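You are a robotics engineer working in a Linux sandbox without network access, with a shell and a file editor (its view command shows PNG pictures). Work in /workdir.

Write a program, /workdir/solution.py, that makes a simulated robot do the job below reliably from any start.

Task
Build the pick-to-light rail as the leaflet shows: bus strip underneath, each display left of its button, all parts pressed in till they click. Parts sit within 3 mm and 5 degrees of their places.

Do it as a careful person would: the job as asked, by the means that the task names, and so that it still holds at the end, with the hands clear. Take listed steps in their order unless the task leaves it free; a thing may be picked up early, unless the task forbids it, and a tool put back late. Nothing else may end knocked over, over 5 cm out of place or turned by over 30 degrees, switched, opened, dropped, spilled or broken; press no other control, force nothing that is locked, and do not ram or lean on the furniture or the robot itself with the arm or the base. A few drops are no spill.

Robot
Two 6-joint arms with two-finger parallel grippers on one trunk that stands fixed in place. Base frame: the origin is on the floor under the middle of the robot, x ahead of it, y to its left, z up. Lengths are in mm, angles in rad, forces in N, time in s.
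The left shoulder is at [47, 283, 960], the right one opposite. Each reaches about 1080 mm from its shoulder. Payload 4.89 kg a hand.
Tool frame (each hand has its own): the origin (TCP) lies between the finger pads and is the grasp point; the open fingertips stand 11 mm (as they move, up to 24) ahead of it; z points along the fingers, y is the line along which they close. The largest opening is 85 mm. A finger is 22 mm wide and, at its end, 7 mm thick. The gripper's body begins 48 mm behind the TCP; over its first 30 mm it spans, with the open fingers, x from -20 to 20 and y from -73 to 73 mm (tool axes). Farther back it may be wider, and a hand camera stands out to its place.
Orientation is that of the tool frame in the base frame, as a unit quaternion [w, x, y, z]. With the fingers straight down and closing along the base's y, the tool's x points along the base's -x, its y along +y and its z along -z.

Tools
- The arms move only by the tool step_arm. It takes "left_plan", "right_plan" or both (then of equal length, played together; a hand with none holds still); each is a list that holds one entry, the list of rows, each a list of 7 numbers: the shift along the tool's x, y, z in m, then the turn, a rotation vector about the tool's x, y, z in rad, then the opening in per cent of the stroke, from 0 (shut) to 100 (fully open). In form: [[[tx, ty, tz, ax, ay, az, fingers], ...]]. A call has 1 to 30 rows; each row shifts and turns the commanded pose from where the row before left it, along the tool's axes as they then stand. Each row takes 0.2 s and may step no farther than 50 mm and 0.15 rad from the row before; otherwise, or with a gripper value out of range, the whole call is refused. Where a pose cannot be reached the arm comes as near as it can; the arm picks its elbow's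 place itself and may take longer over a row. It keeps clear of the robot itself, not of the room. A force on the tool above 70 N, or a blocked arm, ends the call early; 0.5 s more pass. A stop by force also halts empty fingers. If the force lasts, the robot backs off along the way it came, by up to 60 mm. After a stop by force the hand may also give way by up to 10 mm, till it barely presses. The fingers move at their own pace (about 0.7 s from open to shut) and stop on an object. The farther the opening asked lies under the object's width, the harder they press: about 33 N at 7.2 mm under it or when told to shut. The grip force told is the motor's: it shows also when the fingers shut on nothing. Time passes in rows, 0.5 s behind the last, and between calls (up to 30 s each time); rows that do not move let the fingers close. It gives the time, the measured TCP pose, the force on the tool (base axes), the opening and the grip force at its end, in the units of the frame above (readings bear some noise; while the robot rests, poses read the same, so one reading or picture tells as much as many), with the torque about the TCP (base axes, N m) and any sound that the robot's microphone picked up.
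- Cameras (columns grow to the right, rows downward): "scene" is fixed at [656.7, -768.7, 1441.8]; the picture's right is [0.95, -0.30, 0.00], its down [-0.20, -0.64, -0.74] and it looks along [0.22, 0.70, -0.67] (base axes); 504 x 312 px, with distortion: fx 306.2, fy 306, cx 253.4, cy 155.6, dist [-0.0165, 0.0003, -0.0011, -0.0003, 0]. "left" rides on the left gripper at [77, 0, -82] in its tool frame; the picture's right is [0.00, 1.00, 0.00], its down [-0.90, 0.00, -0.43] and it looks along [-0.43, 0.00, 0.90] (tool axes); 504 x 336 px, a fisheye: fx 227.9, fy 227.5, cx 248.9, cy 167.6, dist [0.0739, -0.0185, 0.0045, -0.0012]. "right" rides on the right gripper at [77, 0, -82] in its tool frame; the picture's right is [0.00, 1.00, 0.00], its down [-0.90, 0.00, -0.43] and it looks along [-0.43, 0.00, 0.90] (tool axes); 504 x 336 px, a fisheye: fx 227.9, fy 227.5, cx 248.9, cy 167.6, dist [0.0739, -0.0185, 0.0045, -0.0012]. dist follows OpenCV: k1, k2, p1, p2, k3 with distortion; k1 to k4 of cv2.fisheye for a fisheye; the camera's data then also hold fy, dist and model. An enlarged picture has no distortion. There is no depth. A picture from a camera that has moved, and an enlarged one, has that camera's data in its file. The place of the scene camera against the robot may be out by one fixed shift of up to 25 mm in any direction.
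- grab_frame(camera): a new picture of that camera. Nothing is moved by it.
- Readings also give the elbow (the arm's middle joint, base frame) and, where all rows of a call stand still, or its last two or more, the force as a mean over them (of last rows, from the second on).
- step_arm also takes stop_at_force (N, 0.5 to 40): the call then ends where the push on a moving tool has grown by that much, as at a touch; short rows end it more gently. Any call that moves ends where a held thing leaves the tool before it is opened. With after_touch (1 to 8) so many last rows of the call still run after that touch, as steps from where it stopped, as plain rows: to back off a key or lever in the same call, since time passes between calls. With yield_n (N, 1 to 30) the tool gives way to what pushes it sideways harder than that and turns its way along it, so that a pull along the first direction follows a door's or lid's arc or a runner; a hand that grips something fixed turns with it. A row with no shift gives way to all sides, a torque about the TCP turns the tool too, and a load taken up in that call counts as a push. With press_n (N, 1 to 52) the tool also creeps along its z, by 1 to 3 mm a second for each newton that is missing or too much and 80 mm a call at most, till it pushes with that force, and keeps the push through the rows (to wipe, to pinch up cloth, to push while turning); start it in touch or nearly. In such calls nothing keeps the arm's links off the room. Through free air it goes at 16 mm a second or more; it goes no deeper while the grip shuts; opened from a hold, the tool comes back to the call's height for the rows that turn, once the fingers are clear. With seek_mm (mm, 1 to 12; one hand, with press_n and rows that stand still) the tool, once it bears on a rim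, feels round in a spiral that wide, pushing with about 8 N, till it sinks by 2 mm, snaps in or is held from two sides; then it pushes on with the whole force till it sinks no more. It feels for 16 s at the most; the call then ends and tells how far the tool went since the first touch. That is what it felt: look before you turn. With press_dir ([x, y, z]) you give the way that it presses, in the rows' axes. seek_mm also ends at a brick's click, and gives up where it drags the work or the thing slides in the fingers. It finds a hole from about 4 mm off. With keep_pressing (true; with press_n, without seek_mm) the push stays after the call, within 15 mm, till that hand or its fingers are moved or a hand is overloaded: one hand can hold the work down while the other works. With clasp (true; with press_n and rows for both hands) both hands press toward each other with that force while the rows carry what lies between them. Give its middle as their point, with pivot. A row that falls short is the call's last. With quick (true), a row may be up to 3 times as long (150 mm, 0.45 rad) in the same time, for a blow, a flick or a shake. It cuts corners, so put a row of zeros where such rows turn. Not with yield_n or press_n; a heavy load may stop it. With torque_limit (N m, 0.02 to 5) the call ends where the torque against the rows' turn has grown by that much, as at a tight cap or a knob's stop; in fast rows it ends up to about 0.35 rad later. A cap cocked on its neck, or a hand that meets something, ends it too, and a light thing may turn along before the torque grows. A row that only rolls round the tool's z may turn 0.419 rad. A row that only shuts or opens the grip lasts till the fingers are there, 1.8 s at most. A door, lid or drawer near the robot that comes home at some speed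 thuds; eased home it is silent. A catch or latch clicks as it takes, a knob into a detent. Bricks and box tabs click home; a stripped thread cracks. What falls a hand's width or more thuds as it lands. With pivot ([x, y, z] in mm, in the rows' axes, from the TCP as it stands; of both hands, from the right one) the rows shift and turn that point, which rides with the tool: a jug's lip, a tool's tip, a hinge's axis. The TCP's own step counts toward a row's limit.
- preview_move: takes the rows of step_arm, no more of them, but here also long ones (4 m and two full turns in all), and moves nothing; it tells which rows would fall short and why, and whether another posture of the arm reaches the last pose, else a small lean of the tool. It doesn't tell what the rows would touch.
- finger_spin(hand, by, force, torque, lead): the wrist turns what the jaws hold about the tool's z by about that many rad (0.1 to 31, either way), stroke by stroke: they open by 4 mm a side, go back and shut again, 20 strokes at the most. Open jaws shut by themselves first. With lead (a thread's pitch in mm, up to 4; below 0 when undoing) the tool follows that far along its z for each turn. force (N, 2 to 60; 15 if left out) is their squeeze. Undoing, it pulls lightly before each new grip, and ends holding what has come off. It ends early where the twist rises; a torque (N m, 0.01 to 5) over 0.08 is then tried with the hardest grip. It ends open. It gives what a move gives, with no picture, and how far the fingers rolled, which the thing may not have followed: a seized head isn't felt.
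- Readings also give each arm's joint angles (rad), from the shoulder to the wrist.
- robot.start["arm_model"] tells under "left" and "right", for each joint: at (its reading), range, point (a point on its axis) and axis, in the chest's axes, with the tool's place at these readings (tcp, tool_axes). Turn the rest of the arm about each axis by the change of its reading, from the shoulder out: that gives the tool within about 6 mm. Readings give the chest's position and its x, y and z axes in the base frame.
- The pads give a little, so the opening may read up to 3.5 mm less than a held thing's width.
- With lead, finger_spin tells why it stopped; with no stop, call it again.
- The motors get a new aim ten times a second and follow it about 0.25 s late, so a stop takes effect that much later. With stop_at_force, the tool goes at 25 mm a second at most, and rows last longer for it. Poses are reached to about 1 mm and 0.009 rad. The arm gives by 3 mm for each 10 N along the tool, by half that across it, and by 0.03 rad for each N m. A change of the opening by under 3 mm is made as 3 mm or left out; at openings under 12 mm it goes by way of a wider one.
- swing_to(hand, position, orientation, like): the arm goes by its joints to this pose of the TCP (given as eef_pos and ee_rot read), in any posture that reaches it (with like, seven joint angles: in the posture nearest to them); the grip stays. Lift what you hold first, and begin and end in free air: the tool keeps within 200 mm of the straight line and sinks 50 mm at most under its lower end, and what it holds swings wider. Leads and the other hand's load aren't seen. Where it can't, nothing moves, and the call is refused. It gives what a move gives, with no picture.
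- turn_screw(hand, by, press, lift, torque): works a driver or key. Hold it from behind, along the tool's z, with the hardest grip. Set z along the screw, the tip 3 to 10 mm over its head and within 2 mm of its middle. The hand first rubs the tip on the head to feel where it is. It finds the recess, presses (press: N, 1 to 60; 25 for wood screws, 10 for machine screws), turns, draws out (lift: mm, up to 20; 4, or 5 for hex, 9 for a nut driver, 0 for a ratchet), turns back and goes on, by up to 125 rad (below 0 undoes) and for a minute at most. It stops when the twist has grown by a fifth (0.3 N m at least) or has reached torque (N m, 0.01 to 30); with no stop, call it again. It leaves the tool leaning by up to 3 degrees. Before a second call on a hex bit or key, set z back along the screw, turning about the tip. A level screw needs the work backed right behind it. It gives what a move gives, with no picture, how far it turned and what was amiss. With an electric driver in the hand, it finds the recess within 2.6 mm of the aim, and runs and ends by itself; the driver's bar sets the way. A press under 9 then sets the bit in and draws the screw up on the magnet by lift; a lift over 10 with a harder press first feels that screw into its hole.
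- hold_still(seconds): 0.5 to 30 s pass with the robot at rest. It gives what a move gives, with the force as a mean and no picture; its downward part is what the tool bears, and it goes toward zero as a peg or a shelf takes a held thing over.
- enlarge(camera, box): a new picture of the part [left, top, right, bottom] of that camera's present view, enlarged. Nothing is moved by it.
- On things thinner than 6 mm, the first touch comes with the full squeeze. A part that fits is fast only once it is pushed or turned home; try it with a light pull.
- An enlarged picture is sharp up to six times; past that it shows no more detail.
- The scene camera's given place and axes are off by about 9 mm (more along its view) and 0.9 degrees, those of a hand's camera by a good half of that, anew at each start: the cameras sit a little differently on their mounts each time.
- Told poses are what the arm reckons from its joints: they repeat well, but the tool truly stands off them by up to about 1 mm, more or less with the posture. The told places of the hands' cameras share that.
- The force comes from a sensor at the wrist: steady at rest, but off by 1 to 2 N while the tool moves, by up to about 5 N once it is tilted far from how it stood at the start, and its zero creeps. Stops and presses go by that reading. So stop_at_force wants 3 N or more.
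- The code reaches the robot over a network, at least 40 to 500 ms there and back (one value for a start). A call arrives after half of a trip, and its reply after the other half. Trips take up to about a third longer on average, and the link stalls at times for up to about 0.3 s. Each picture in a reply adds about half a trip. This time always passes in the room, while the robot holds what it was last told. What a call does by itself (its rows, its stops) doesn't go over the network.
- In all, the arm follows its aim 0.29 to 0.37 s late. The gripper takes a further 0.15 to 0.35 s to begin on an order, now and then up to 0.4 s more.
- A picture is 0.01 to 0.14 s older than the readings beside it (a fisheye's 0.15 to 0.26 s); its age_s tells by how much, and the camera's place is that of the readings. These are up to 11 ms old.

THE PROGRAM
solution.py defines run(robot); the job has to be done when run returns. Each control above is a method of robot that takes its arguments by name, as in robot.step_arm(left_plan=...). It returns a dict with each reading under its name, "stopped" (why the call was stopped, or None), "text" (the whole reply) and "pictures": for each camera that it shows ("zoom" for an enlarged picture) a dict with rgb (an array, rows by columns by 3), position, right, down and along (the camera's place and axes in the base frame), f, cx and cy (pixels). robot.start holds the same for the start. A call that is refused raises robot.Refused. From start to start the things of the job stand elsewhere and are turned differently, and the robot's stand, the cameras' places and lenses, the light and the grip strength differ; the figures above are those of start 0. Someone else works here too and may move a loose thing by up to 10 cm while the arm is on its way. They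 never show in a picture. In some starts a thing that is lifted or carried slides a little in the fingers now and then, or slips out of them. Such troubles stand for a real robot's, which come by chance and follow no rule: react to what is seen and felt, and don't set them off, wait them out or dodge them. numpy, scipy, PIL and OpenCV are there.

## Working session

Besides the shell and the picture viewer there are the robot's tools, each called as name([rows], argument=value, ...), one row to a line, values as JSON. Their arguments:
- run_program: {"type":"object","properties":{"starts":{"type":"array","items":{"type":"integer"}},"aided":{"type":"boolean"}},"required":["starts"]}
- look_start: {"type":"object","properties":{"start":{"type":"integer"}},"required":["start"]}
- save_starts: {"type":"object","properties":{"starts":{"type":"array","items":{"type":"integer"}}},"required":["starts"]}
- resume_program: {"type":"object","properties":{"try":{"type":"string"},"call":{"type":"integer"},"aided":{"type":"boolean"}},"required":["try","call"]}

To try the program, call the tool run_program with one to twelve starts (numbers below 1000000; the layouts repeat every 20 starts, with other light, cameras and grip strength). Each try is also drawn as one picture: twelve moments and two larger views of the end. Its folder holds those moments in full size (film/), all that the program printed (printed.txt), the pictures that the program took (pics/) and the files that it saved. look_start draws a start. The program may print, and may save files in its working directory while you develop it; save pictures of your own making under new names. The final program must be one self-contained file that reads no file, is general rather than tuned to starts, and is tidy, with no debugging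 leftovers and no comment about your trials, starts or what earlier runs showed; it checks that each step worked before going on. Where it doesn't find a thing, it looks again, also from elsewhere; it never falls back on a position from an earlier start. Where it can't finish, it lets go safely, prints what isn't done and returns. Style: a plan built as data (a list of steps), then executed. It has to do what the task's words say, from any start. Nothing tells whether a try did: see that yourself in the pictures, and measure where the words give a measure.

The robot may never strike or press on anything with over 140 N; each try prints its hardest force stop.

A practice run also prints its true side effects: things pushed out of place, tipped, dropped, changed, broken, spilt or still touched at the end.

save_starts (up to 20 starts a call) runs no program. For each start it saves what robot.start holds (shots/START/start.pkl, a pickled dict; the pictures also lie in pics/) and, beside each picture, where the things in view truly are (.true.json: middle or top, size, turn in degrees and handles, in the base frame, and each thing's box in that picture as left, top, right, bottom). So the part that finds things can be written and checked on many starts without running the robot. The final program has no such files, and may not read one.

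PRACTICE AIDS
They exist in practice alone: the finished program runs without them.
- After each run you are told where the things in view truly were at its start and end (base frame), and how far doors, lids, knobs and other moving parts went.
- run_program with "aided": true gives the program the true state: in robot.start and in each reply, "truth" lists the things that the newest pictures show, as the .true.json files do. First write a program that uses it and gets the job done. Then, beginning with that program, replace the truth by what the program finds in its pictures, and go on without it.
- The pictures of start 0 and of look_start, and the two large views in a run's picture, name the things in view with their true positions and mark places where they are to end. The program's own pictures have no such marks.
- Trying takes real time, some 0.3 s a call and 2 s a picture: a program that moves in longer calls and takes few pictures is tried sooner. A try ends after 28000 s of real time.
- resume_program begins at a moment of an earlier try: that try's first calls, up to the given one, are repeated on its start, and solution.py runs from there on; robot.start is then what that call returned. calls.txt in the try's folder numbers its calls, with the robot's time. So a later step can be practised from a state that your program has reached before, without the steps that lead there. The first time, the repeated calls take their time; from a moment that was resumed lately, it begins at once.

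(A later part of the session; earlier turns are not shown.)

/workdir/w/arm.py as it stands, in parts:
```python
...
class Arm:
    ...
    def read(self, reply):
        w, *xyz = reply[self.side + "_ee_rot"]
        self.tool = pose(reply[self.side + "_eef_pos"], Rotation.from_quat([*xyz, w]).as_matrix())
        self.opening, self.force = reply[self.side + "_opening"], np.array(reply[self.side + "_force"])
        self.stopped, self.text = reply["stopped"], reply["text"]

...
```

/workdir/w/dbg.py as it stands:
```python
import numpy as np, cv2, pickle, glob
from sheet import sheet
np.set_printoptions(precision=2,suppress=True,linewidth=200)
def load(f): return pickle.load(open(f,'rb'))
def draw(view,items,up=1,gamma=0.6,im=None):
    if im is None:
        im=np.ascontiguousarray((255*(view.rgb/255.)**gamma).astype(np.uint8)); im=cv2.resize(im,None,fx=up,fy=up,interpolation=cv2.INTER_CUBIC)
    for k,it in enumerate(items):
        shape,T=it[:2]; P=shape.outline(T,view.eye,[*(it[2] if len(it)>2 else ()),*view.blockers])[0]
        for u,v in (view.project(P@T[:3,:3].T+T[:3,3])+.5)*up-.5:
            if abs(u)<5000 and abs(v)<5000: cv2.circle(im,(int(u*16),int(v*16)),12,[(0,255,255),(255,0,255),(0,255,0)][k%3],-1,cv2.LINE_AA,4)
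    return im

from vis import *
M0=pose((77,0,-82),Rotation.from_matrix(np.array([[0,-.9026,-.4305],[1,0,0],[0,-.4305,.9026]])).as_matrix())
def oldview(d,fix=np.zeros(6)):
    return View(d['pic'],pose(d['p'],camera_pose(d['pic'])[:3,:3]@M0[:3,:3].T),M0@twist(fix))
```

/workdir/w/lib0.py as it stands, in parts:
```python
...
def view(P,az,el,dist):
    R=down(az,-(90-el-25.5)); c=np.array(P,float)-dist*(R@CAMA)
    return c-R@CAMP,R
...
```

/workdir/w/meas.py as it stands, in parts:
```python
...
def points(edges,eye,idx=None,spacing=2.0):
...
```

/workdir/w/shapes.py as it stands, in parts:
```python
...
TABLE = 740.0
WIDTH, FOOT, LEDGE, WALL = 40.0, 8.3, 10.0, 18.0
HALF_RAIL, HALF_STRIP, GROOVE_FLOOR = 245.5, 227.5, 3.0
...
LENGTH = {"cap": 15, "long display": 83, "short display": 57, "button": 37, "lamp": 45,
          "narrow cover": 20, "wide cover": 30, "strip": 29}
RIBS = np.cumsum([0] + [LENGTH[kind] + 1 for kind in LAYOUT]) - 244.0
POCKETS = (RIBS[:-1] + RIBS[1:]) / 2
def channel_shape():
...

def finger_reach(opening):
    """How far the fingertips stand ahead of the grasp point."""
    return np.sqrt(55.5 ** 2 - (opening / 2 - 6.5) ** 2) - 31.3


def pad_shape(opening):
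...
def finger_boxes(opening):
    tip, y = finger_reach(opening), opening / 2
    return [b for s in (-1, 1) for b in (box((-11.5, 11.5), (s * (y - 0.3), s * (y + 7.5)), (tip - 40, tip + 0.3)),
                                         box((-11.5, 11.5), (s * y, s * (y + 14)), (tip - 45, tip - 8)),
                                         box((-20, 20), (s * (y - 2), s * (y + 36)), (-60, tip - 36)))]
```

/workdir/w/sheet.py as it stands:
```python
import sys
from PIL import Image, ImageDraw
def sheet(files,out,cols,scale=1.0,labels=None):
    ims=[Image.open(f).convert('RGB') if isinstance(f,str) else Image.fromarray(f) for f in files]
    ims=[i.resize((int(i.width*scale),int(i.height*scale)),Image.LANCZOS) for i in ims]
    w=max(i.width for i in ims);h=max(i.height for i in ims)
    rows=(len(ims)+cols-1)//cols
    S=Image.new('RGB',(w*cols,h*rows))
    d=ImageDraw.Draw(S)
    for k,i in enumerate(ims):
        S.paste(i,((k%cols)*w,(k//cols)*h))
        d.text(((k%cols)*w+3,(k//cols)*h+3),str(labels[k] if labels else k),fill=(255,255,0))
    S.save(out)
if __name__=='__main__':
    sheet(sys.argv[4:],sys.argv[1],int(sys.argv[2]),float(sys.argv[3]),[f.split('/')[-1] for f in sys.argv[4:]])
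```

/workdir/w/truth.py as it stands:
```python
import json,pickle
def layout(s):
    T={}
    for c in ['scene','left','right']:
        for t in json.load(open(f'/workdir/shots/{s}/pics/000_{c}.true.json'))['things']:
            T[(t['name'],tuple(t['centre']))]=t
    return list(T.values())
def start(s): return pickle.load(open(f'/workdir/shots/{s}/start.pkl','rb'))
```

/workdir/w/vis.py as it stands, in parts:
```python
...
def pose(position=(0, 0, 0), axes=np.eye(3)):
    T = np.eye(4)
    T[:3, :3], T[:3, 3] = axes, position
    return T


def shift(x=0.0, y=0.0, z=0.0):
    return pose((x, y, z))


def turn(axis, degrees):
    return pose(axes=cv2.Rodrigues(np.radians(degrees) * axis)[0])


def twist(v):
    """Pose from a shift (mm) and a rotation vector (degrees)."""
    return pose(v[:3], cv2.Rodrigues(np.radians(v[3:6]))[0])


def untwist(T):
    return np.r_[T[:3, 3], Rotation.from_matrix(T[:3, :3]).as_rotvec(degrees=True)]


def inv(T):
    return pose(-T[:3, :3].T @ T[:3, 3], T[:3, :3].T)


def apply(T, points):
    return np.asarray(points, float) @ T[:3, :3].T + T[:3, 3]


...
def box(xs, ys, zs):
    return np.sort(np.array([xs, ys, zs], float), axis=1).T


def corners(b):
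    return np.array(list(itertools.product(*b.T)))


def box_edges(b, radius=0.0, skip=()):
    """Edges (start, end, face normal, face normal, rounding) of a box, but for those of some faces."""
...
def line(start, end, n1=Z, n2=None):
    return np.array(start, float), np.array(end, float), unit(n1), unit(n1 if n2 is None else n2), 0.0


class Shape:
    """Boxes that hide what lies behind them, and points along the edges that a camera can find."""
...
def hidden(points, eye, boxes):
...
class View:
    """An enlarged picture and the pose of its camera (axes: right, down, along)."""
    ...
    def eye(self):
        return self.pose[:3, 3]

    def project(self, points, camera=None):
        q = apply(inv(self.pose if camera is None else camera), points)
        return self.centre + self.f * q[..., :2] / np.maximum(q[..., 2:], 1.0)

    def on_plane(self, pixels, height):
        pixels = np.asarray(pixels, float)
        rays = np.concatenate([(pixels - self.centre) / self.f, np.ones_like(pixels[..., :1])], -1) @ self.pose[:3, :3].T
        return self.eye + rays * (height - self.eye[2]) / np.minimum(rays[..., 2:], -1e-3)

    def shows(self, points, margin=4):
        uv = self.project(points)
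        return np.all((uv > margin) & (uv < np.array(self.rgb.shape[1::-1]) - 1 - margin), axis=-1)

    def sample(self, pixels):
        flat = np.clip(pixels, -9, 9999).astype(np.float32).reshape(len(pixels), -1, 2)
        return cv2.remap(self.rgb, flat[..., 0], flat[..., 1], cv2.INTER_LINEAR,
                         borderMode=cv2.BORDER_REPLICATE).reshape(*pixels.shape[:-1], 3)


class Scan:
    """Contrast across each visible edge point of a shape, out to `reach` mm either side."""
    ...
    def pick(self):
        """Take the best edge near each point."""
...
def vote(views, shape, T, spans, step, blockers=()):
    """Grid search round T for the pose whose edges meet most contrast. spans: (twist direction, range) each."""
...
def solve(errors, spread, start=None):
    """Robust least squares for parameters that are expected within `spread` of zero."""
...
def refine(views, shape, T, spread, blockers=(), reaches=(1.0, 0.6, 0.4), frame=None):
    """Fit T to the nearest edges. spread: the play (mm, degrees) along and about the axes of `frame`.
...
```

View /workdir/w/a.png

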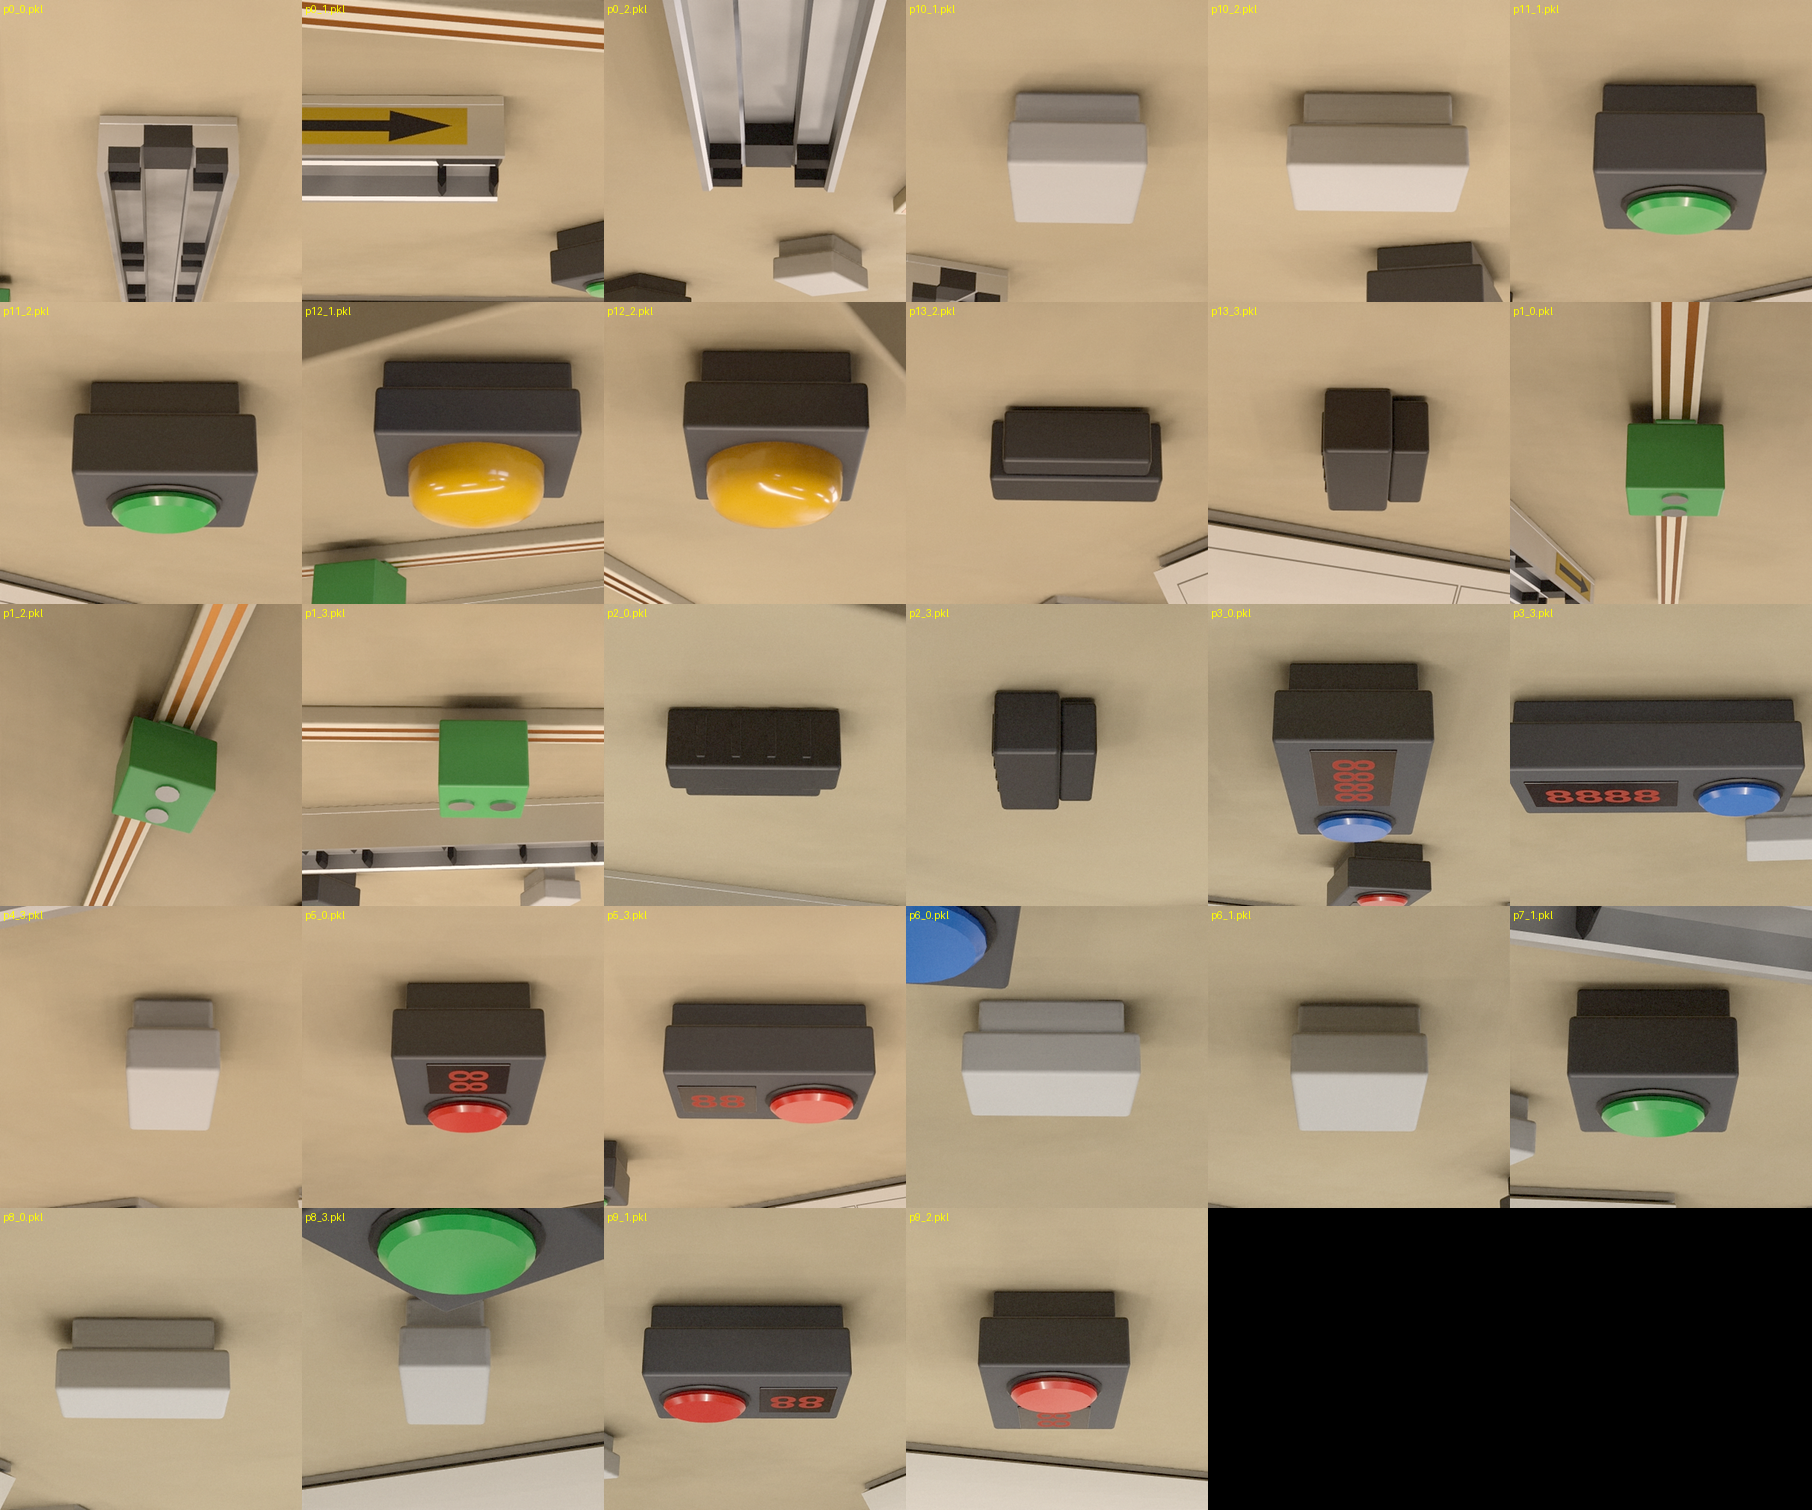

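```bash
cd /workdir/w; cat > dims.py <<'E'
from dbg import *
exec(open('shapes.py').read())
fix=load('fix19.pkl'); 
from truth import layout
fs=sorted(glob.glob('../runs/007_start19/p*_*.pkl'))
D={f.split('/')[-1][:-4]:load(f) for f in fs}
names={}
for k,d in D.items(): names.setdefault(int(k[1:].split('_')[0]),[]).append(d)
def mk(q):
    L,W,H,F,fw,ins,r=q
    head=box((-L/2,L/2),(-W/2,W/2),(F,H)); foot=box((ins-L/2,L/2-ins),(-fw/2,fw/2),(0,F))
    inner=lambda b:b+[[r*.45]*3,[-r*.45]*3]
    return Shape([inner(head),inner(foot)],box_edges(head,r)+box_edges(foot,r,skip=[Z]))
L0={2:15,3:83,4:20,5:57,6:30,7:37,8:20,9:57,10:30,11:37,12:45,13:15}
H0={15:22.5,83:22.5,20:18.3,57:22.5,30:18.3,37:22.5,45:20}
for i in L0:
    ds=names[i]; L=L0[i]
    views=[]
    for d in ds:
        col=np.median(d['pic']['rgb'].reshape(-1,3),0); side='left' if col[0]/col[1]>1.11 else 'right'
        views.append(oldview(d,fix[side]))
    # truth
    c=np.mean([v.on_plane([252,252],750) for v in views],0)
    t=min([t for t in layout(19) if 'rail channel' not in t['name']],key=lambda t:np.linalg.norm(np.array(t['centre'])-c))
    T=pose((*t['centre'][:2],740))@turn(Z,t['yaw'])
    q=np.array([L,40,H0[L],8.3,33.3,1.2,0.6])
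    if L==15: T=T@shift(0,0,7.5)@turn(Y,-90)@shift(0,0,-11.3)
    T0=T
    sh=mk(q)
    for it in range(2):
        T=vote(views,sh,T,[(np.r_[T[:3,:3].T@X,0,0,0],2),(np.r_[T[:3,:3].T@Y,0,0,0],2),(np.r_[0,0,0,T[:3,:3].T@Z],2)],0.4)
    fr=pose(T[:3,3])
    x=np.zeros(7+4+3*len(views)); sp=np.r_[1,1,1,1,1,1,.3,2,2,.3,2,[.25]*(3*len(views))]
    plc=lambda x,k:fr@twist(np.r_[x[7:10]+x[11+3*k:14+3*k],0,0,x[10]])@inv(fr)@T
    for reach in (1.2,.8,.5,.4):
        sh=mk(q+x[:7]); S=[Scan(v,sh,plc(x,k),reach).pick() for k,v in enumerate(views)]
        # index of points
        idx=[]
        for s in S:
            idx.append(np.array([np.argmin(np.linalg.norm(sh.points-p,axis=1)) for p in s.points]))
        x0=x.copy()
        def err(x):
            L_,W_,H_,F_,fw_,in_,r_=q+x[:7]; La,Wa,Ha,Fa,fwa,ina,ra=q+x0[:7]
            out=[]
            for k,s in enumerate(S):
                P=sh.points[idx[k]].copy(); ft=(P[:,2]<Fa-.01)
                N=P.copy()
                N[:,0]*=np.where(ft,(L_-2*in_)/(La-2*ina),L_/La); N[:,1]*=np.where(ft,fw_/fwa,W_/Wa)
                N[:,2]=np.interp(P[:,2],[0,Fa,Ha],[0,F_,H_])
                pts=N+(s.points-P)*r_/ra
                out.append((((s.view.project(apply(plc(x,k),pts))-s.pixels)*s.normals).sum(1)-s.found)*s.weight)
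            return np.concatenate(out)
        x=solve(err,sp,x)
    e=err(x)
    print(i,t['name'],t['size'],len(views),q+x[:7],'dz',round(x[9],2),'pos err',(plc(x,0)@inv(T0))[:3,:3].shape and (plc(x,0)[:3,3]-T0[:3,3]),'rms',np.median(np.abs(e)).round(2))
E
python dims.py
```

```text
Traceback (most recent call last):
  File "/workdir/w/dims.py", line 21, in <module>
    views.append(oldview(d,fix[side]))
                           ~~~^^^^^^
IndexError: only integers, slices (`:`), ellipsis (`...`), numpy.newaxis (`None`) and integer or boolean arrays are valid indices
```

```bash
cd /workdir/w; python -c "
from dbg import *
print(load('fix19.pkl'))"; sed -i "s/fix=load('fix19.pkl'); /fix={'left':np.array([-2.63,1.76,7.94,0.59,-0.42,-0.5]),'right':np.array([0.46,-0.92,4.14,-0.01,0.25,-0.18])}/" dims.py; python dims.py
```

```text
[[-2.63  1.76  7.94  0.59 -0.42 -0.5 ]
 [ 0.46 -0.92  4.14 -0.01  0.25 -0.18]]
2 rail end cap [15.0, 40.0, 23.0] 2 [15.17 39.58 22.88  8.35 33.57  1.44  0.59] dz -0.01 pos err [ 1.17  0.28 -0.08] rms 0.19
3 long display module [83.0, 40.0, 23.0] 2 [83.32 39.48 22.39  8.9  33.17  0.98  0.6 ] dz 0.01 pos err [-0.65 -1.33  0.03] rms 0.08
4 narrow blank cover [20.0, 40.0, 19.0] 1 [20.07 39.84 18.64  8.79 33.45  1.29  0.58] dz 0.02 pos err [-1.14  0.74  0.03] rms 0.15
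5 short display module [57.0, 40.0, 23.0] 2 [56.92 39.79 22.74  8.61 32.85  1.2   0.67] dz 0.13 pos err [-0.46 -0.08  0.18] rms 0.07
6 wide blank cover [30.0, 40.0, 19.0] 2 [30.13 39.72 18.35  8.23 33.04  1.23  0.62] dz 0.03 pos err [-0.09  0.55  0.03] rms 0.03
7 button module [37.0, 40.0, 23.0] 1 [36.96 40.15 22.62  8.25 33.35  1.21  0.61] dz -0.01 pos err [ 0.3  -0.17 -0.02] rms 0.07
8 narrow blank cover [20.0, 40.0, 19.0] 2 [20.77 39.13 18.19  8.79 33.54  1.66  0.61] dz 0.02 pos err [2.46 3.42 0.06] rms 0.12
9 short display module [57.0, 40.0, 23.0] 2 [55.93 40.03 22.61  8.23 33.19  1.18  0.59] dz -0.03 pos err [ 2.72  0.09 -0.04] rms 0.09
10 wide blank cover [30.0, 40.0, 19.0] 2 [29.91 40.41 18.51  8.69 33.08  0.98  0.55] dz -0.13 pos err [ 1.17 -2.11 -0.2 ] rms 0.14
11 button module [37.0, 40.0, 23.0] 2 [37.16 39.68 22.85  8.63 32.77  1.21  0.68] dz 0.16 pos err [ 0.58 -0.71  0.48] rms 0.12
12 bay lamp [45.0, 40.0, 34.0] 2 [44.98 39.7  19.77  8.39 32.88  1.19  0.66] dz -0.01 pos err [0.34 0.3  0.11] rms 0.13
13 rail end cap [15.0, 40.0, 23.0] 2 [15.12 39.86 22.89  8.19 33.36  1.27  0.59] dz 0.14 pos err [ 0.36 -0.42  0.22] rms 0.17
```

```bash
cd /workdir/w; sed -i 's/^WIDTH, FOOT, LEDGE, WALL = 40.0, 8.3, 10.0, 18.0/WIDTH, FOOT, LEDGE, WALL = 40.0, 8.5, 10.0, 18.0/' shapes.py; cat > cal.py <<'E'
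from dbg import *
exec(open('shapes.py').read())
import time
def mkview(d,mount=None):
    v=View(d['pic'],d['tool'],d['mount'] if mount is None else mount); v.blockers=[(d['tool'],finger_boxes(d['o']))]; return v
def calibrate(d):
    v=mkview(d,d['told']); v.blockers=[]
    sh=pad_shape(d['o']); T=v.tool
    R=d['told'][:3,:3]
    for spans,step in(((7,7,13),0.8),((1.5,1.5,3),0.3)):
        T=vote([v],sh,T,[(np.r_[R[:,k],0,0,0],spans[k]) for k in range(3)],step)
    T,share=refine([v],sh,T,[3,3,5,.5,.5,.5],frame=v.pose,reaches=(1,.6,.4,.3))
    return inv(T)@v.pose,share,v,sh,T
if __name__=='__main__':
    ims=[];M={}
    for s in range(12):
        for i in(4,11):
            d=load(f'../runs/010_start{s}/v{i:03d}.pkl'); t=time.time()
            m,share,v,sh,T=calibrate(d); M[s,d['side']]=m
            print(s,d['side'],d['o'],'true-M0',untwist(inv(M0)@m),'told-M0',untwist(inv(M0)@d['told']),round(share,2),round(time.time()-t,2))
            ims.append(draw(v,[(sh,T)],gamma=.45)[150:400])
    pickle.dump(M,open('mounts.pkl','wb'))
    sheet(ims[:12],'a.png',3,1)
E
python cal.py
```

```text
0 left 85.2 true-M0 [-2.27 -1.25  6.69  0.2   0.09  0.11] told-M0 [-0.7  -0.22  0.45 -0.    0.02  0.02] 0.99 0.07
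0 right 85.2 true-M0 [ 2.01 -0.59 -0.32  0.39  0.22  0.38] told-M0 [-0.06 -0.43  0.68 -0.05  0.    0.02] 1.0 0.06
1 left 85.1 true-M0 [ 5.7   1.95 -3.48  0.14  0.13  0.1 ] told-M0 [ 0.2  -0.71  0.55 -0.08 -0.08  0.01] 0.99 0.06
1 right 85.1 true-M0 [-4.23 -0.93 -0.02 -0.03  0.07 -0.  ] told-M0 [ 0.1  -0.3   0.86 -0.01 -0.06  0.  ] 0.99 0.06
2 left 85.1 true-M0 [-0.41 -2.72  6.59  0.16  0.18  0.07] told-M0 [ 0.05  0.15  0.85 -0.05  0.02 -0.08] 1.0 0.06
2 right 85.1 true-M0 [  0.05  -1.01 -11.47   0.14   0.25  -0.36] told-M0 [-0.46  0.02  4.27 -0.03  0.01 -0.  ] 0.99 0.06
3 left 85.3 true-M0 [ 3.48 -4.42 -6.84 -0.06  0.24 -0.16] told-M0 [-0.35  0.19  0.76 -0.03  0.02 -0.06] 1.0 0.06
3 right 85.3 true-M0 [-0.91 -2.98  3.21  0.07 -0.24 -0.09] told-M0 [ 0.1  -0.52  0.64 -0.09 -0.02 -0.02] 0.99 0.06
4 left 85.1 true-M0 [-2.43  3.93 -0.15  0.01 -0.12 -0.19] told-M0 [0.5  0.15 0.62 0.06 0.07 0.05] 1.0 0.06
4 right 85.1 true-M0 [-0.35 -3.35 -3.76  0.15 -0.15  0.22] told-M0 [-0.3  -0.12  0.49  0.04  0.11 -0.01] 0.98 0.06
5 left 85.1 true-M0 [ 3.22  4.26 -1.16  0.04  0.01 -0.04] told-M0 [-0.5   0.47  1.11 -0.03  0.03  0.03] 0.74 0.05
5 right 85.1 true-M0 [-3.6  -1.35  4.46 -0.08  0.22  0.2 ] told-M0 [-0.2  -0.52  0.48 -0.05  0.08  0.06] 1.0 0.06
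6 left 85.2 true-M0 [ 2.54  0.49  0.87 -0.02 -0.37 -0.49] told-M0 [ 0.35 -0.49  0.48 -0.04  0.09  0.02] 0.99 0.06
6 right 85.2 true-M0 [-0.76  0.54 -5.22 -0.01  0.18 -0.18] told-M0 [ 0.4  -0.29  0.92 -0.14  0.13  0.04] 0.99 0.05
7 left 85.0 true-M0 [-0.84  0.58  5.33  0.1   0.12 -0.01] told-M0 [ 0.35 -0.57  0.5  -0.14 -0.03 -0.1 ] 0.99 0.06
7 right 85.0 true-M0 [-2.79 -4.82  1.21 -0.01 -0.06 -0.03] told-M0 [ 0.25  0.19  0.92 -0.08 -0.07 -0.11] 0.73 0.06
8 left 85.3 true-M0 [-1.29  1.94 -4.12  0.28 -0.06  0.32] told-M0 [-0.66  0.25  0.95  0.04  0.09  0.05] 0.99 0.05
8 right 85.3 true-M0 [ 1.47 -0.93 13.32 -0.09  0.4  -0.  ] told-M0 [-0.1  -0.35  0.27 -0.01 -0.02  0.04] 0.73 0.06
9 left 85.2 true-M0 [-3.48  3.52 -9.09 -0.05  0.04  0.34] told-M0 [-0.41 -0.74  0.71  0.01  0.02 -0.05] 1.0 0.05
9 right 85.2 true-M0 [ 7.78  5.75 -8.81  0.   -0.04 -0.16] told-M0 [-0.02 -0.3   0.63  0.01  0.01 -0.01] 0.99 0.05
10 left 85.1 true-M0 [ 2.09 -5.57 -4.95  0.01 -0.    0.15] told-M0 [-0.1  -0.79  5.83 -0.08 -0.01  0.04] 0.73 0.06
10 right 85.1 true-M0 [ 3.61  0.94 -0.59  0.16 -0.05 -0.33] told-M0 [ 0.31 -0.04  0.54 -0.02 -0.05 -0.06] 1.0 0.05
11 left 85.2 true-M0 [ 1.17  3.19  3.2  -0.07 -0.04  0.11] told-M0 [ 0.4  -0.21  0.9  -0.09  0.05  0.01] 0.84 0.06
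11 right 85.2 true-M0 [-3.04  2.   11.43 -0.08  0.01  0.11] told-M0 [ 0.1   0.1   0.49 -0.03  0.04  0.07] 0.98 0.05
```

View /workdir/w/a.png

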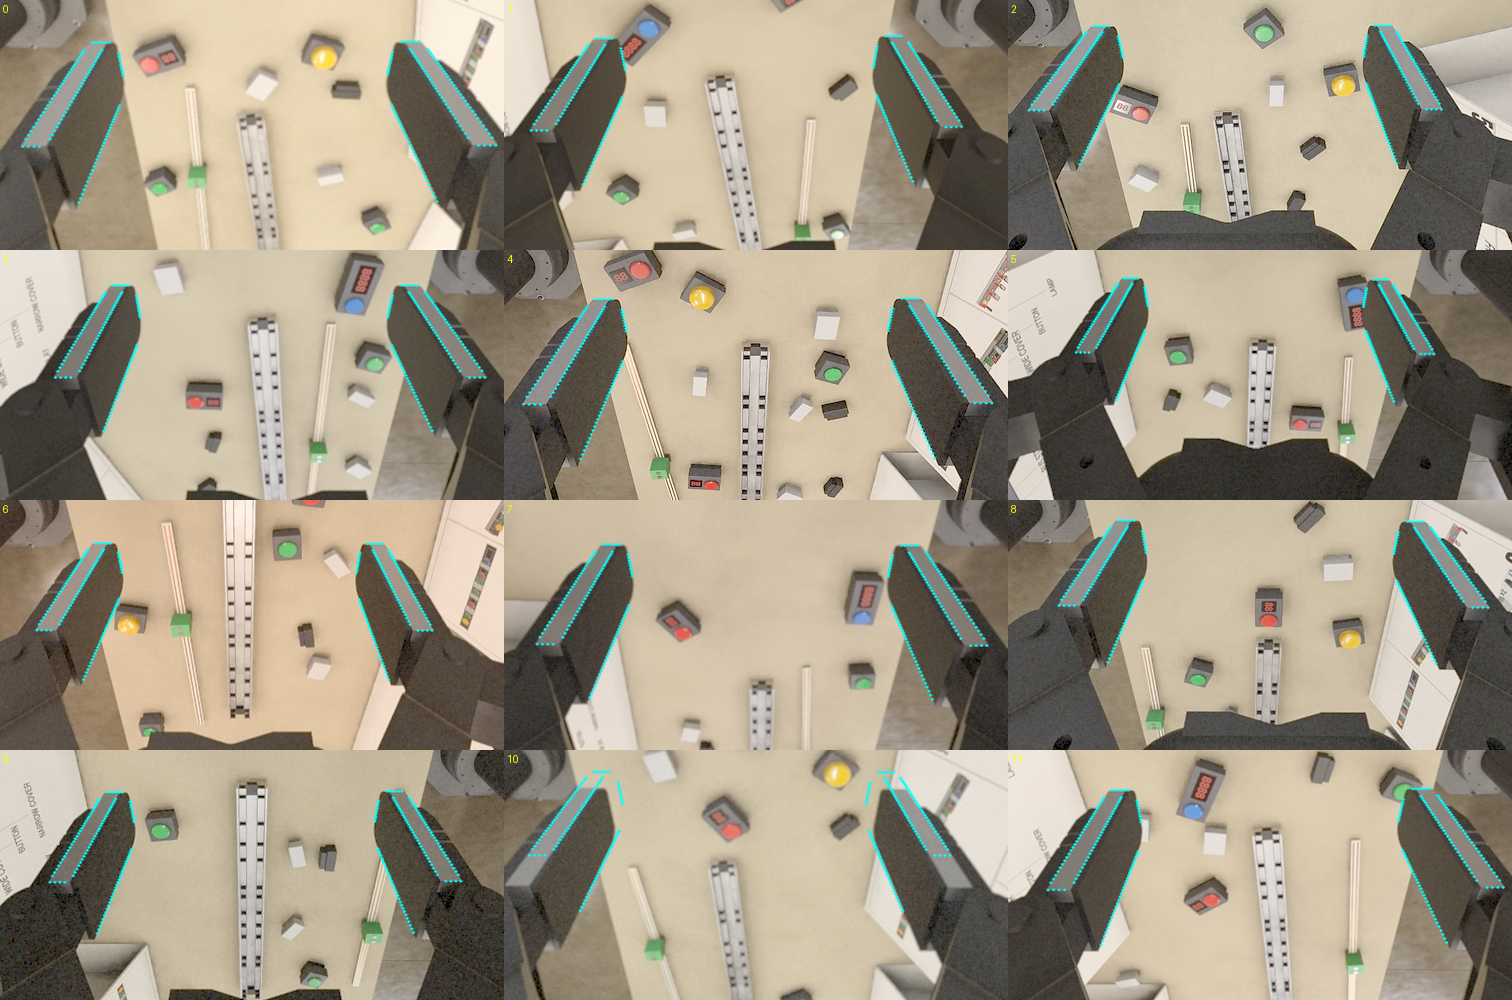

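```bash
cd /workdir/w; cat > cal.py <<'E'
from dbg import *
exec(open('shapes.py').read())
import time
def mkview(d,mount=None):
    v=View(d['pic'],d['tool'],d['mount'] if mount is None else mount); v.blockers=[(d['tool'],finger_boxes(d['o']))]; return v
def calibrate(d):
    v=mkview(d,d['told']); v.blockers=[]
    sh=pad_shape(d['o']); best=[]
    R=d['told'][:3,:3]
    for off in itertools.product((-6,0,6),(-7,0,7),(-15,-5,5,15)):
        T=v.tool@pose(R@off)
        T=vote([v],sh,T,[(np.r_[R[:,k],0,0,0],(4,5,7)[k]) for k in range(3)],0.7)
        best.append(refine([v],sh,T,[3,3,5,.5,.5,.5],frame=v.pose,reaches=(1.5,.8,.4)))
    T,share=max(best,key=lambda b:b[1])
    return inv(T)@v.pose,share,v,sh,T,sum(b[1]>share-.05 for b in best)
if __name__=='__main__':
    ims=[];M={}
    for s in range(12):
        for i in(4,11):
            d=load(f'../runs/010_start{s}/v{i:03d}.pkl'); t=time.time()
            m,share,v,sh,T,n=calibrate(d); M[s,d['side']]=m
            print(s,d['side'],d['o'],'true-M0',untwist(inv(M0)@m),round(share,2),n,round(time.time()-t,2))
    pickle.dump(M,open('mounts.pkl','wb'))
E
python cal.py
cat > t.py <<'E'
from dbg import *
fix={'left':np.array([-2.63,1.76,7.94,0.59,-0.42,-0.5])}
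from truth import layout
t=[t for t in layout(19) if 'strip' in t['name']][0]; print(t)
T=pose((*t['centre'][:2],740))@turn(Z,t['yaw'])
ims=[]
for k in('p1_0','p1_2','p1_3'):
    v=oldview(load(f'../runs/007_start19/{k}.pkl'),fix['left'])
    ims.append((255*(v.rgb/255)**.6).astype(np.uint8))
sheet(ims,'a.png',3,1.2)
E
python t.py
```

```text
0 left 85.2 true-M0 [-2.26 -1.25  6.69  0.2   0.09  0.12] 0.99 7 1.06
0 right 85.2 true-M0 [ 2.01 -0.58 -0.33  0.4   0.22  0.38] 1.0 7 1.1
1 left 85.1 true-M0 [ 5.72  1.94 -3.47  0.13  0.12  0.1 ] 0.99 4 1.08
1 right 85.1 true-M0 [-4.23 -0.94 -0.02 -0.04  0.06 -0.  ] 1.0 7 1.07
2 left 85.1 true-M0 [-0.43 -2.73  6.6   0.15  0.19  0.07] 1.0 4 1.09
2 right 85.1 true-M0 [  0.09  -1.04 -11.46   0.12   0.24  -0.35] 0.99 3 1.11
3 left 85.3 true-M0 [ 3.5  -4.4  -6.85 -0.05  0.23 -0.16] 1.0 7 1.12
3 right 85.3 true-M0 [-0.92 -2.97  3.21  0.07 -0.23 -0.09] 0.99 4 1.12
4 left 85.1 true-M0 [-2.41  3.92 -0.15  0.01 -0.13 -0.19] 1.0 8 1.1
4 right 85.1 true-M0 [-0.34 -3.33 -3.77  0.16 -0.15  0.22] 0.98 2 1.13
5 left 85.1 true-M0 [ 3.12  0.97  6.47  0.31 -0.02 -0.18] 0.99 3 1.13
5 right 85.1 true-M0 [-3.6  -1.35  4.46 -0.07  0.21  0.2 ] 1.0 1 1.12
6 left 85.2 true-M0 [ 2.54  0.5   0.87 -0.02 -0.38 -0.49] 0.99 6 1.09
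6 right 85.2 true-M0 [-0.75  0.57 -5.23  0.    0.18 -0.18] 0.99 1 1.1
7 left 85.0 true-M0 [-0.86  0.59  5.33  0.11  0.12 -0.01] 0.99 1 1.08
7 right 85.0 true-M0 [-2.6  -2.49 -3.5   0.08 -0.04  0.18] 1.0 8 1.09
8 left 85.3 true-M0 [-1.3   1.96 -4.12  0.28 -0.06  0.32] 0.99 3 1.09
8 right 85.3 true-M0 [ 1.24  2.12  6.8  -0.14  0.52 -0.05] 1.0 8 1.05
9 left 85.2 true-M0 [-3.47  3.5  -9.09 -0.06  0.03  0.34] 1.0 8 1.05
9 right 85.2 true-M0 [ 7.78  5.75 -8.81  0.   -0.05 -0.16] 0.99 4 1.0
10 left 85.1 true-M0 [  2.2   -2.4  -11.36   0.1    0.03   0.3 ] 0.97 4 1.0
10 right 85.1 true-M0 [ 3.63  0.97 -0.61  0.18 -0.05 -0.33] 1.0 6 1.05
11 left 85.2 true-M0 [ 1.25  0.84  8.06 -0.09 -0.07  0.13] 0.99 3 1.05
11 right 85.2 true-M0 [-3.05  1.99 11.44 -0.08  0.02  0.11] 0.98 6 1.06
{'name': 'bus strip', 'centre': [724.0, 129.0, 754.0], 'size': [455.0, 28.0, 28.0], 'yaw': 81.0, 'tilt': 0, 'foot_top_z': [740.0, 768.0], 'box': [331, 171, 471, 208]}
```

View /workdir/w/a.png

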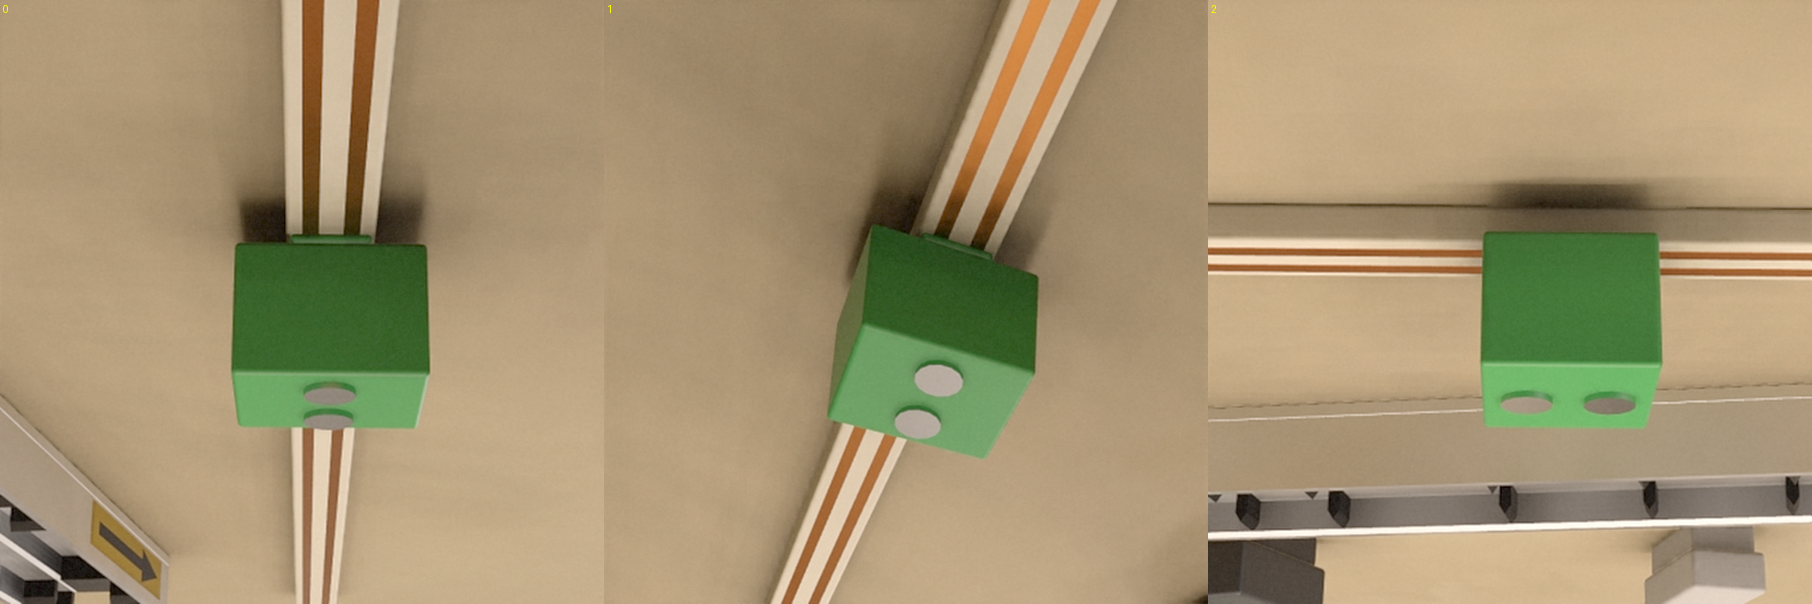

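```bash
cd /workdir/w; python - <<'E'
s=open('shapes.py').read()
s=s.replace('''def finger_reach(opening):''','''def ring(centre, radius, count=28):
    angles = np.linspace(0, 2 * np.pi, count, endpoint=False)
    spokes = np.column_stack([np.cos(angles), np.sin(angles), 0 * angles])
    return [line(centre + radius * s - np.cross(Z, s), centre + radius * s + np.cross(Z, s)) for s in spokes]


def shrunk(b, by):
    return b + [[by], [-by]]


def module_shape(kind):
    half = LENGTH[kind] / 2
    head = box((-half, half), (-WIDTH / 2, WIDTH / 2), (FOOT, TOP[kind]))
    foot = box((1.2 - half, half - 1.2), (-16.6, 16.6), (0, FOOT))
    boxes, edges = [shrunk(head, 0.25), shrunk(foot, 0.25)], box_edges(head, 0.6) + box_edges(foot, 0.6, skip=[Z])
    if kind in KNOBS:
        _, x, radius, top = KNOBS[kind]
        boxes += [box((x - a * radius, x + a * radius), (-b * radius, b * radius), (TOP[kind], top - 0.5))
                  for a, b in ((0.95, 0.5), (0.78, 0.78), (0.5, 0.95))]
    return Shape(boxes, edges)


def strip_shape():
    bar = box((-HALF_STRIP, HALF_STRIP), (-6.5, 6.5), (0, BAR))
    block = box((FEED - 13, FEED + 13), (-14, 14), (9.5, TOP["strip"]))
    stripes = [line((-HALF_STRIP + 3, y, BAR), (HALF_STRIP - 3, y, BAR)) for y in (-4.6, -2, 2, 4.6)]
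    neck = box((FEED - 13, FEED + 13), (-6, 6), (BAR, 9.5))
    return Shape([shrunk(block, 0.25), shrunk(bar, 0.25), shrunk(neck, 0.25)],
                 box_edges(bar, 0.6) + box_edges(block, 0.6) + stripes)


def finger_reach(opening):''')
s=s.replace('''RIBS = np''','''TOP = {"cap": 22.7, "long display": 22.6, "short display": 22.6, "button": 22.6, "lamp": 19.8,
       "narrow cover": 18.5, "wide cover": 18.5, "strip": 27.5}
KNOBS = {"long display": ("blue", 24.5, 12, 26.5), "short display": ("red", 12.5, 12, 26.5),
         "button": ("green", 0, 12, 26.5), "lamp": ("yellow", 0, 15.5, 33)}     # colour, x, radius, top
BAR, FEED = 5.8, -50.0
RIBS = np''')
open('shapes.py','w').write(s)
E
cat > t.py <<'E'
from cal import *
M=load('mounts.pkl')
from truth import layout
KN={'rail end cap':'cap','long display module':'long display','short display module':'short display','button module':'button','bay lamp':'lamp','narrow blank cover':'narrow cover','wide blank cover':'wide cover','bus strip':'strip','light rail channel':'channel'}
SH={k:module_shape(k) for k in LENGTH if k!='strip'}; SH['strip']=strip_shape(); SH['channel']=channel_shape()
def tpose(t):
    T=pose((*t['centre'][:2],740))@turn(Z,t['yaw'])
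    if 'cap' in t['name']: T=T@shift(0,0,7.5)@turn(Y,-90)@shift(0,0,-11.4)
    return T
def flat(T,a,b): 
    R=T[:3,:3]; return [(np.r_[R.T@X,0,0,0],a),(np.r_[R.T@Y,0,0,0],a),(np.r_[0,0,0,R.T@Z],b)]
if __name__=='__main__':
  for s in range(12):
    D=[load(f) for f in sorted(glob.glob(f'../runs/010_start{s}/v*.pkl'))]
    for side in('left','right'):
        V=[mkview(d,M[s,side]) for i,d in enumerate(D) if d['side']==side and i not in(4,11)]
        E=[];Sh=[]
        for t in layout(s):
            k=KN[t['name']]; T0=tpose(t)
            if k in('strip','channel'): continue
            for v in V:
                if not v.shows(apply(T0,corners(SH[k].boxes[0])),10).all(): continue
                T=vote([v],SH[k],T0,flat(T0,5,2),0.5)
                T,sh=refine([v],SH[k],T,[2,2,0,0,0,2],frame=pose(T[:3,3]),reaches=(1.5,1))
                E.append(T[:3,3]-T0[:3,3]); Sh.append(sh)
        print(s,side,len(E),np.mean(E,0)[:2],np.std(E,0)[:2],np.min(Sh).round(2),np.median(Sh).round(2))
E
cp t.py chk.py; python t.py
```

```text
0 left 11 [-0.29  0.04] [0.57 0.39] 0.54 0.66
0 right 8 [0.44 0.95] [0.42 0.41] 0.76 0.85
1 left 13 [ 0.41 -0.54] [0.31 0.33] 0.78 0.94
1 right 8 [-0.3   0.07] [0.48 0.58] 0.63 0.89
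2 left 8 [ 0.08 -0.87] [0.42 0.29] 0.69 0.89
2 right 6 [1.28 1.33] [0.48 0.07] 0.67 0.84
3 left 13 [-0.21  0.37] [0.5  0.61] 0.69 0.94
3 right 5 [-0.05 -0.85] [0.59 0.47] 0.73 0.85
4 left 8 [-0.2   0.45] [0.36 0.27] 0.78 0.89
4 right 10 [-0.48  1.48] [0.45 0.43] 0.64 0.91
5 left 9 [ 0.05 -0.35] [0.42 0.43] 0.66 0.86
5 right 8 [-0.21 -0.27] [0.51 0.4 ] 0.55 0.89
6 left 11 [1.27 0.25] [0.37 0.26] 0.75 0.92
6 right 7 [ 1.41 -1.5 ] [0.64 0.51] 0.54 0.79
7 left 9 [0.6  0.36] [0.38 0.33] 0.55 0.86
7 right 8 [ 0.91 -0.5 ] [0.21 0.52] 0.72 0.91
8 left 12 [-0.22 -0.29] [0.74 0.97] 0.62 0.87
8 right 7 [ 1.51 -1.11] [0.26 0.43] 0.79 0.92
9 left 8 [-1.06  0.65] [0.57 0.53] 0.64 0.87
9 right 9 [ 0.33 -1.36] [0.58 0.5 ] 0.56 0.88
10 left 15 [ 0.58 -0.18] [0.5  0.65] 0.69 0.86
10 right 8 [-0.2  -0.53] [0.36 0.33] 0.63 0.91
11 left 9 [0.74 0.85] [0.28 0.38] 0.7 0.87
11 right 8 [0.1 0.1] [0.3  0.18] 0.7 0.86
```

```bash
cd /workdir/w; cat > t.py <<'E'
from chk import *
def table_colour(v):
    g=np.stack(np.meshgrid(np.arange(5,500,6),np.arange(5,500,6)),-1).reshape(-1,2).astype(float)
    P=v.on_plane(g,740); ok=(P[:,0]>610)&(P[:,0]<1030)&(abs(P[:,1])<640)
    return np.median(v.sample(g[ok][:,None])[:,0],0)
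F={}
for s in range(12):
    D=[load(f) for f in sorted(glob.glob(f'../runs/010_start{s}/v*.pkl'))]
    for i,d in enumerate(D):
        if i in(4,11): continue
        v=mkview(d,M[s,d['side']]); tc=table_colour(v)
        v.rgb=cv2.GaussianBlur(v.rgb,(0,0),1.0)
        def add(name,T,pts):
            P=apply(T,pts); P=P[v.shows(P,6)]
            if len(P): 
                c=np.log((v.sample(v.project(P)[:,None])[:,0]+4)/(tc+4)); F.setdefault(name,[]).extend(np.c_[c[:,0]-c[:,1],c[:,2]-c[:,1],c[:,1]])
        F.setdefault('tc',[]).append(tc)
        Ts=[]
        for t in layout(s):
            k=KN[t['name']]; T=tpose(t); Ts.append((k,T))
            if k in KNOBS:
                c,x,r,top=KNOBS[k]; add(c,T,[(x+a,b,top) for a in(-5,0,5) for b in(-5,0,5)])
                add('housing',T,[(a*(LENGTH[k]/2-4),b*16.5,TOP[k]) for a in(-1,1) for b in(-1,1)])
                if 'display' in k: add('window',T,[(-LENGTH[k]/2+a,b,TOP[k]) for a in(8,12,16,20) for b in(-8,-4,0,4,8)])
            elif 'cover' in k: add('cover',T,[(a,b,TOP[k]) for a in(-5,0,5) for b in(-10,0,10)])
            elif k=='cap': add('cap',T,[(7.5,b,z) for z in(8,12,16) for b in(-10,0,10)])
            elif k=='strip':
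                add('feed',T,[(-50+a,b,27.5) for a in(-5,5) for b in(-9,9)]); add('bar',T,[(a,b,6) for a in range(-200,200,40) for b in(-3,0,3) if a!=-40])
            else: add('metal',T,[(a,b,10) for a in POCKETS for b in(-11,0,11)])
        g=np.random.rand(300,2)*(420,1260)+(610,-630); g=np.c_[g,0*g[:,0]+740]; ok=np.ones(len(g),bool)
        for k,T in Ts:
            ok&=~hidden(apply(inv(T),g),apply(inv(T),v.eye),[shrunk(b,-4) for b in SH[k].boxes]+([box((-250,250),(-24,24),(-1,20))] if k=='channel' else []))
        add('table',np.eye(4),g[ok&(g[:,0]<990)])
for k,f in F.items():
    print(k,len(f),*[np.percentile(np.array(f)[:,j],[0.5,5,50,95,99.5]) for j in range(3)])
E
python t.py
```

```text
tc 144 [ 72.58 133.45 159.   190.85 201.7 ] [ 58.43 111.45 135.   156.85 171.42] [ 43.43  79.15  97.   113.   121.71]
metal 1585 [-0.29 -0.21 -0.14 -0.09 -0.04] [0.21 0.25 0.29 0.32 0.36] [-0.92 -0.66  0.53  0.66  0.71]
feed 72 [-0.92 -0.91 -0.85 -0.78 -0.34] [-0.42 -0.4  -0.37 -0.33  0.03] [-0.27  0.02  0.14  0.2   0.21]
bar 568 [-0.05 -0.02  0.1   0.24  0.3 ] [-0.28 -0.18  0.01  0.12  0.14] [-0.32 -0.07  0.16  0.36  0.41]
cover 931 [-0.13 -0.12 -0.11 -0.1  -0.09] [0.23 0.25 0.26 0.27 0.28] [0.12 0.21 0.27 0.34 0.38]
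green 432 [-1.96 -1.88 -1.28 -0.2  -0.17] [-0.92 -0.89 -0.61  0.21  0.3 ] [-0.1  -0.04  0.12  0.55  0.63]
housing 558 [-0.13 -0.11 -0.09 -0.06 -0.03] [0.14 0.22 0.27 0.29 0.31] [-0.9  -0.84 -0.66 -0.51 -0.44]
table 6031 [-0.03 -0.02 -0.    0.02  0.08] [-0.13 -0.02  0.    0.02  0.04] [-1.11 -0.22  0.01  0.1   0.74]
cap 454 [-0.1  -0.09 -0.06 -0.03 -0.  ] [0.18 0.2  0.23 0.26 0.27] [-1.63 -1.33 -1.04 -0.81 -0.71]
red 404 [0.14 0.27 1.28 1.62 1.77] [-0.14 -0.1   0.08  0.23  0.25] [-1.56 -1.4  -1.09  0.07  0.29]
window 1316 [-0.1  -0.05  0.51  0.99  1.21] [-0.04  0.03  0.16  0.24  0.26] [-2.59 -2.31 -1.2  -0.29  0.28]
yellow 175 [-0.12 -0.02  0.19  0.24  0.25] [-3.1  -2.91 -1.66 -0.02  0.15] [-0.02  0.03  0.13  0.42  0.53]
blue 183 [-1.45 -1.31 -0.81 -0.4  -0.37] [0.74 0.78 0.97 1.12 1.14] [-0.68 -0.62 -0.42 -0.23 -0.19]
```

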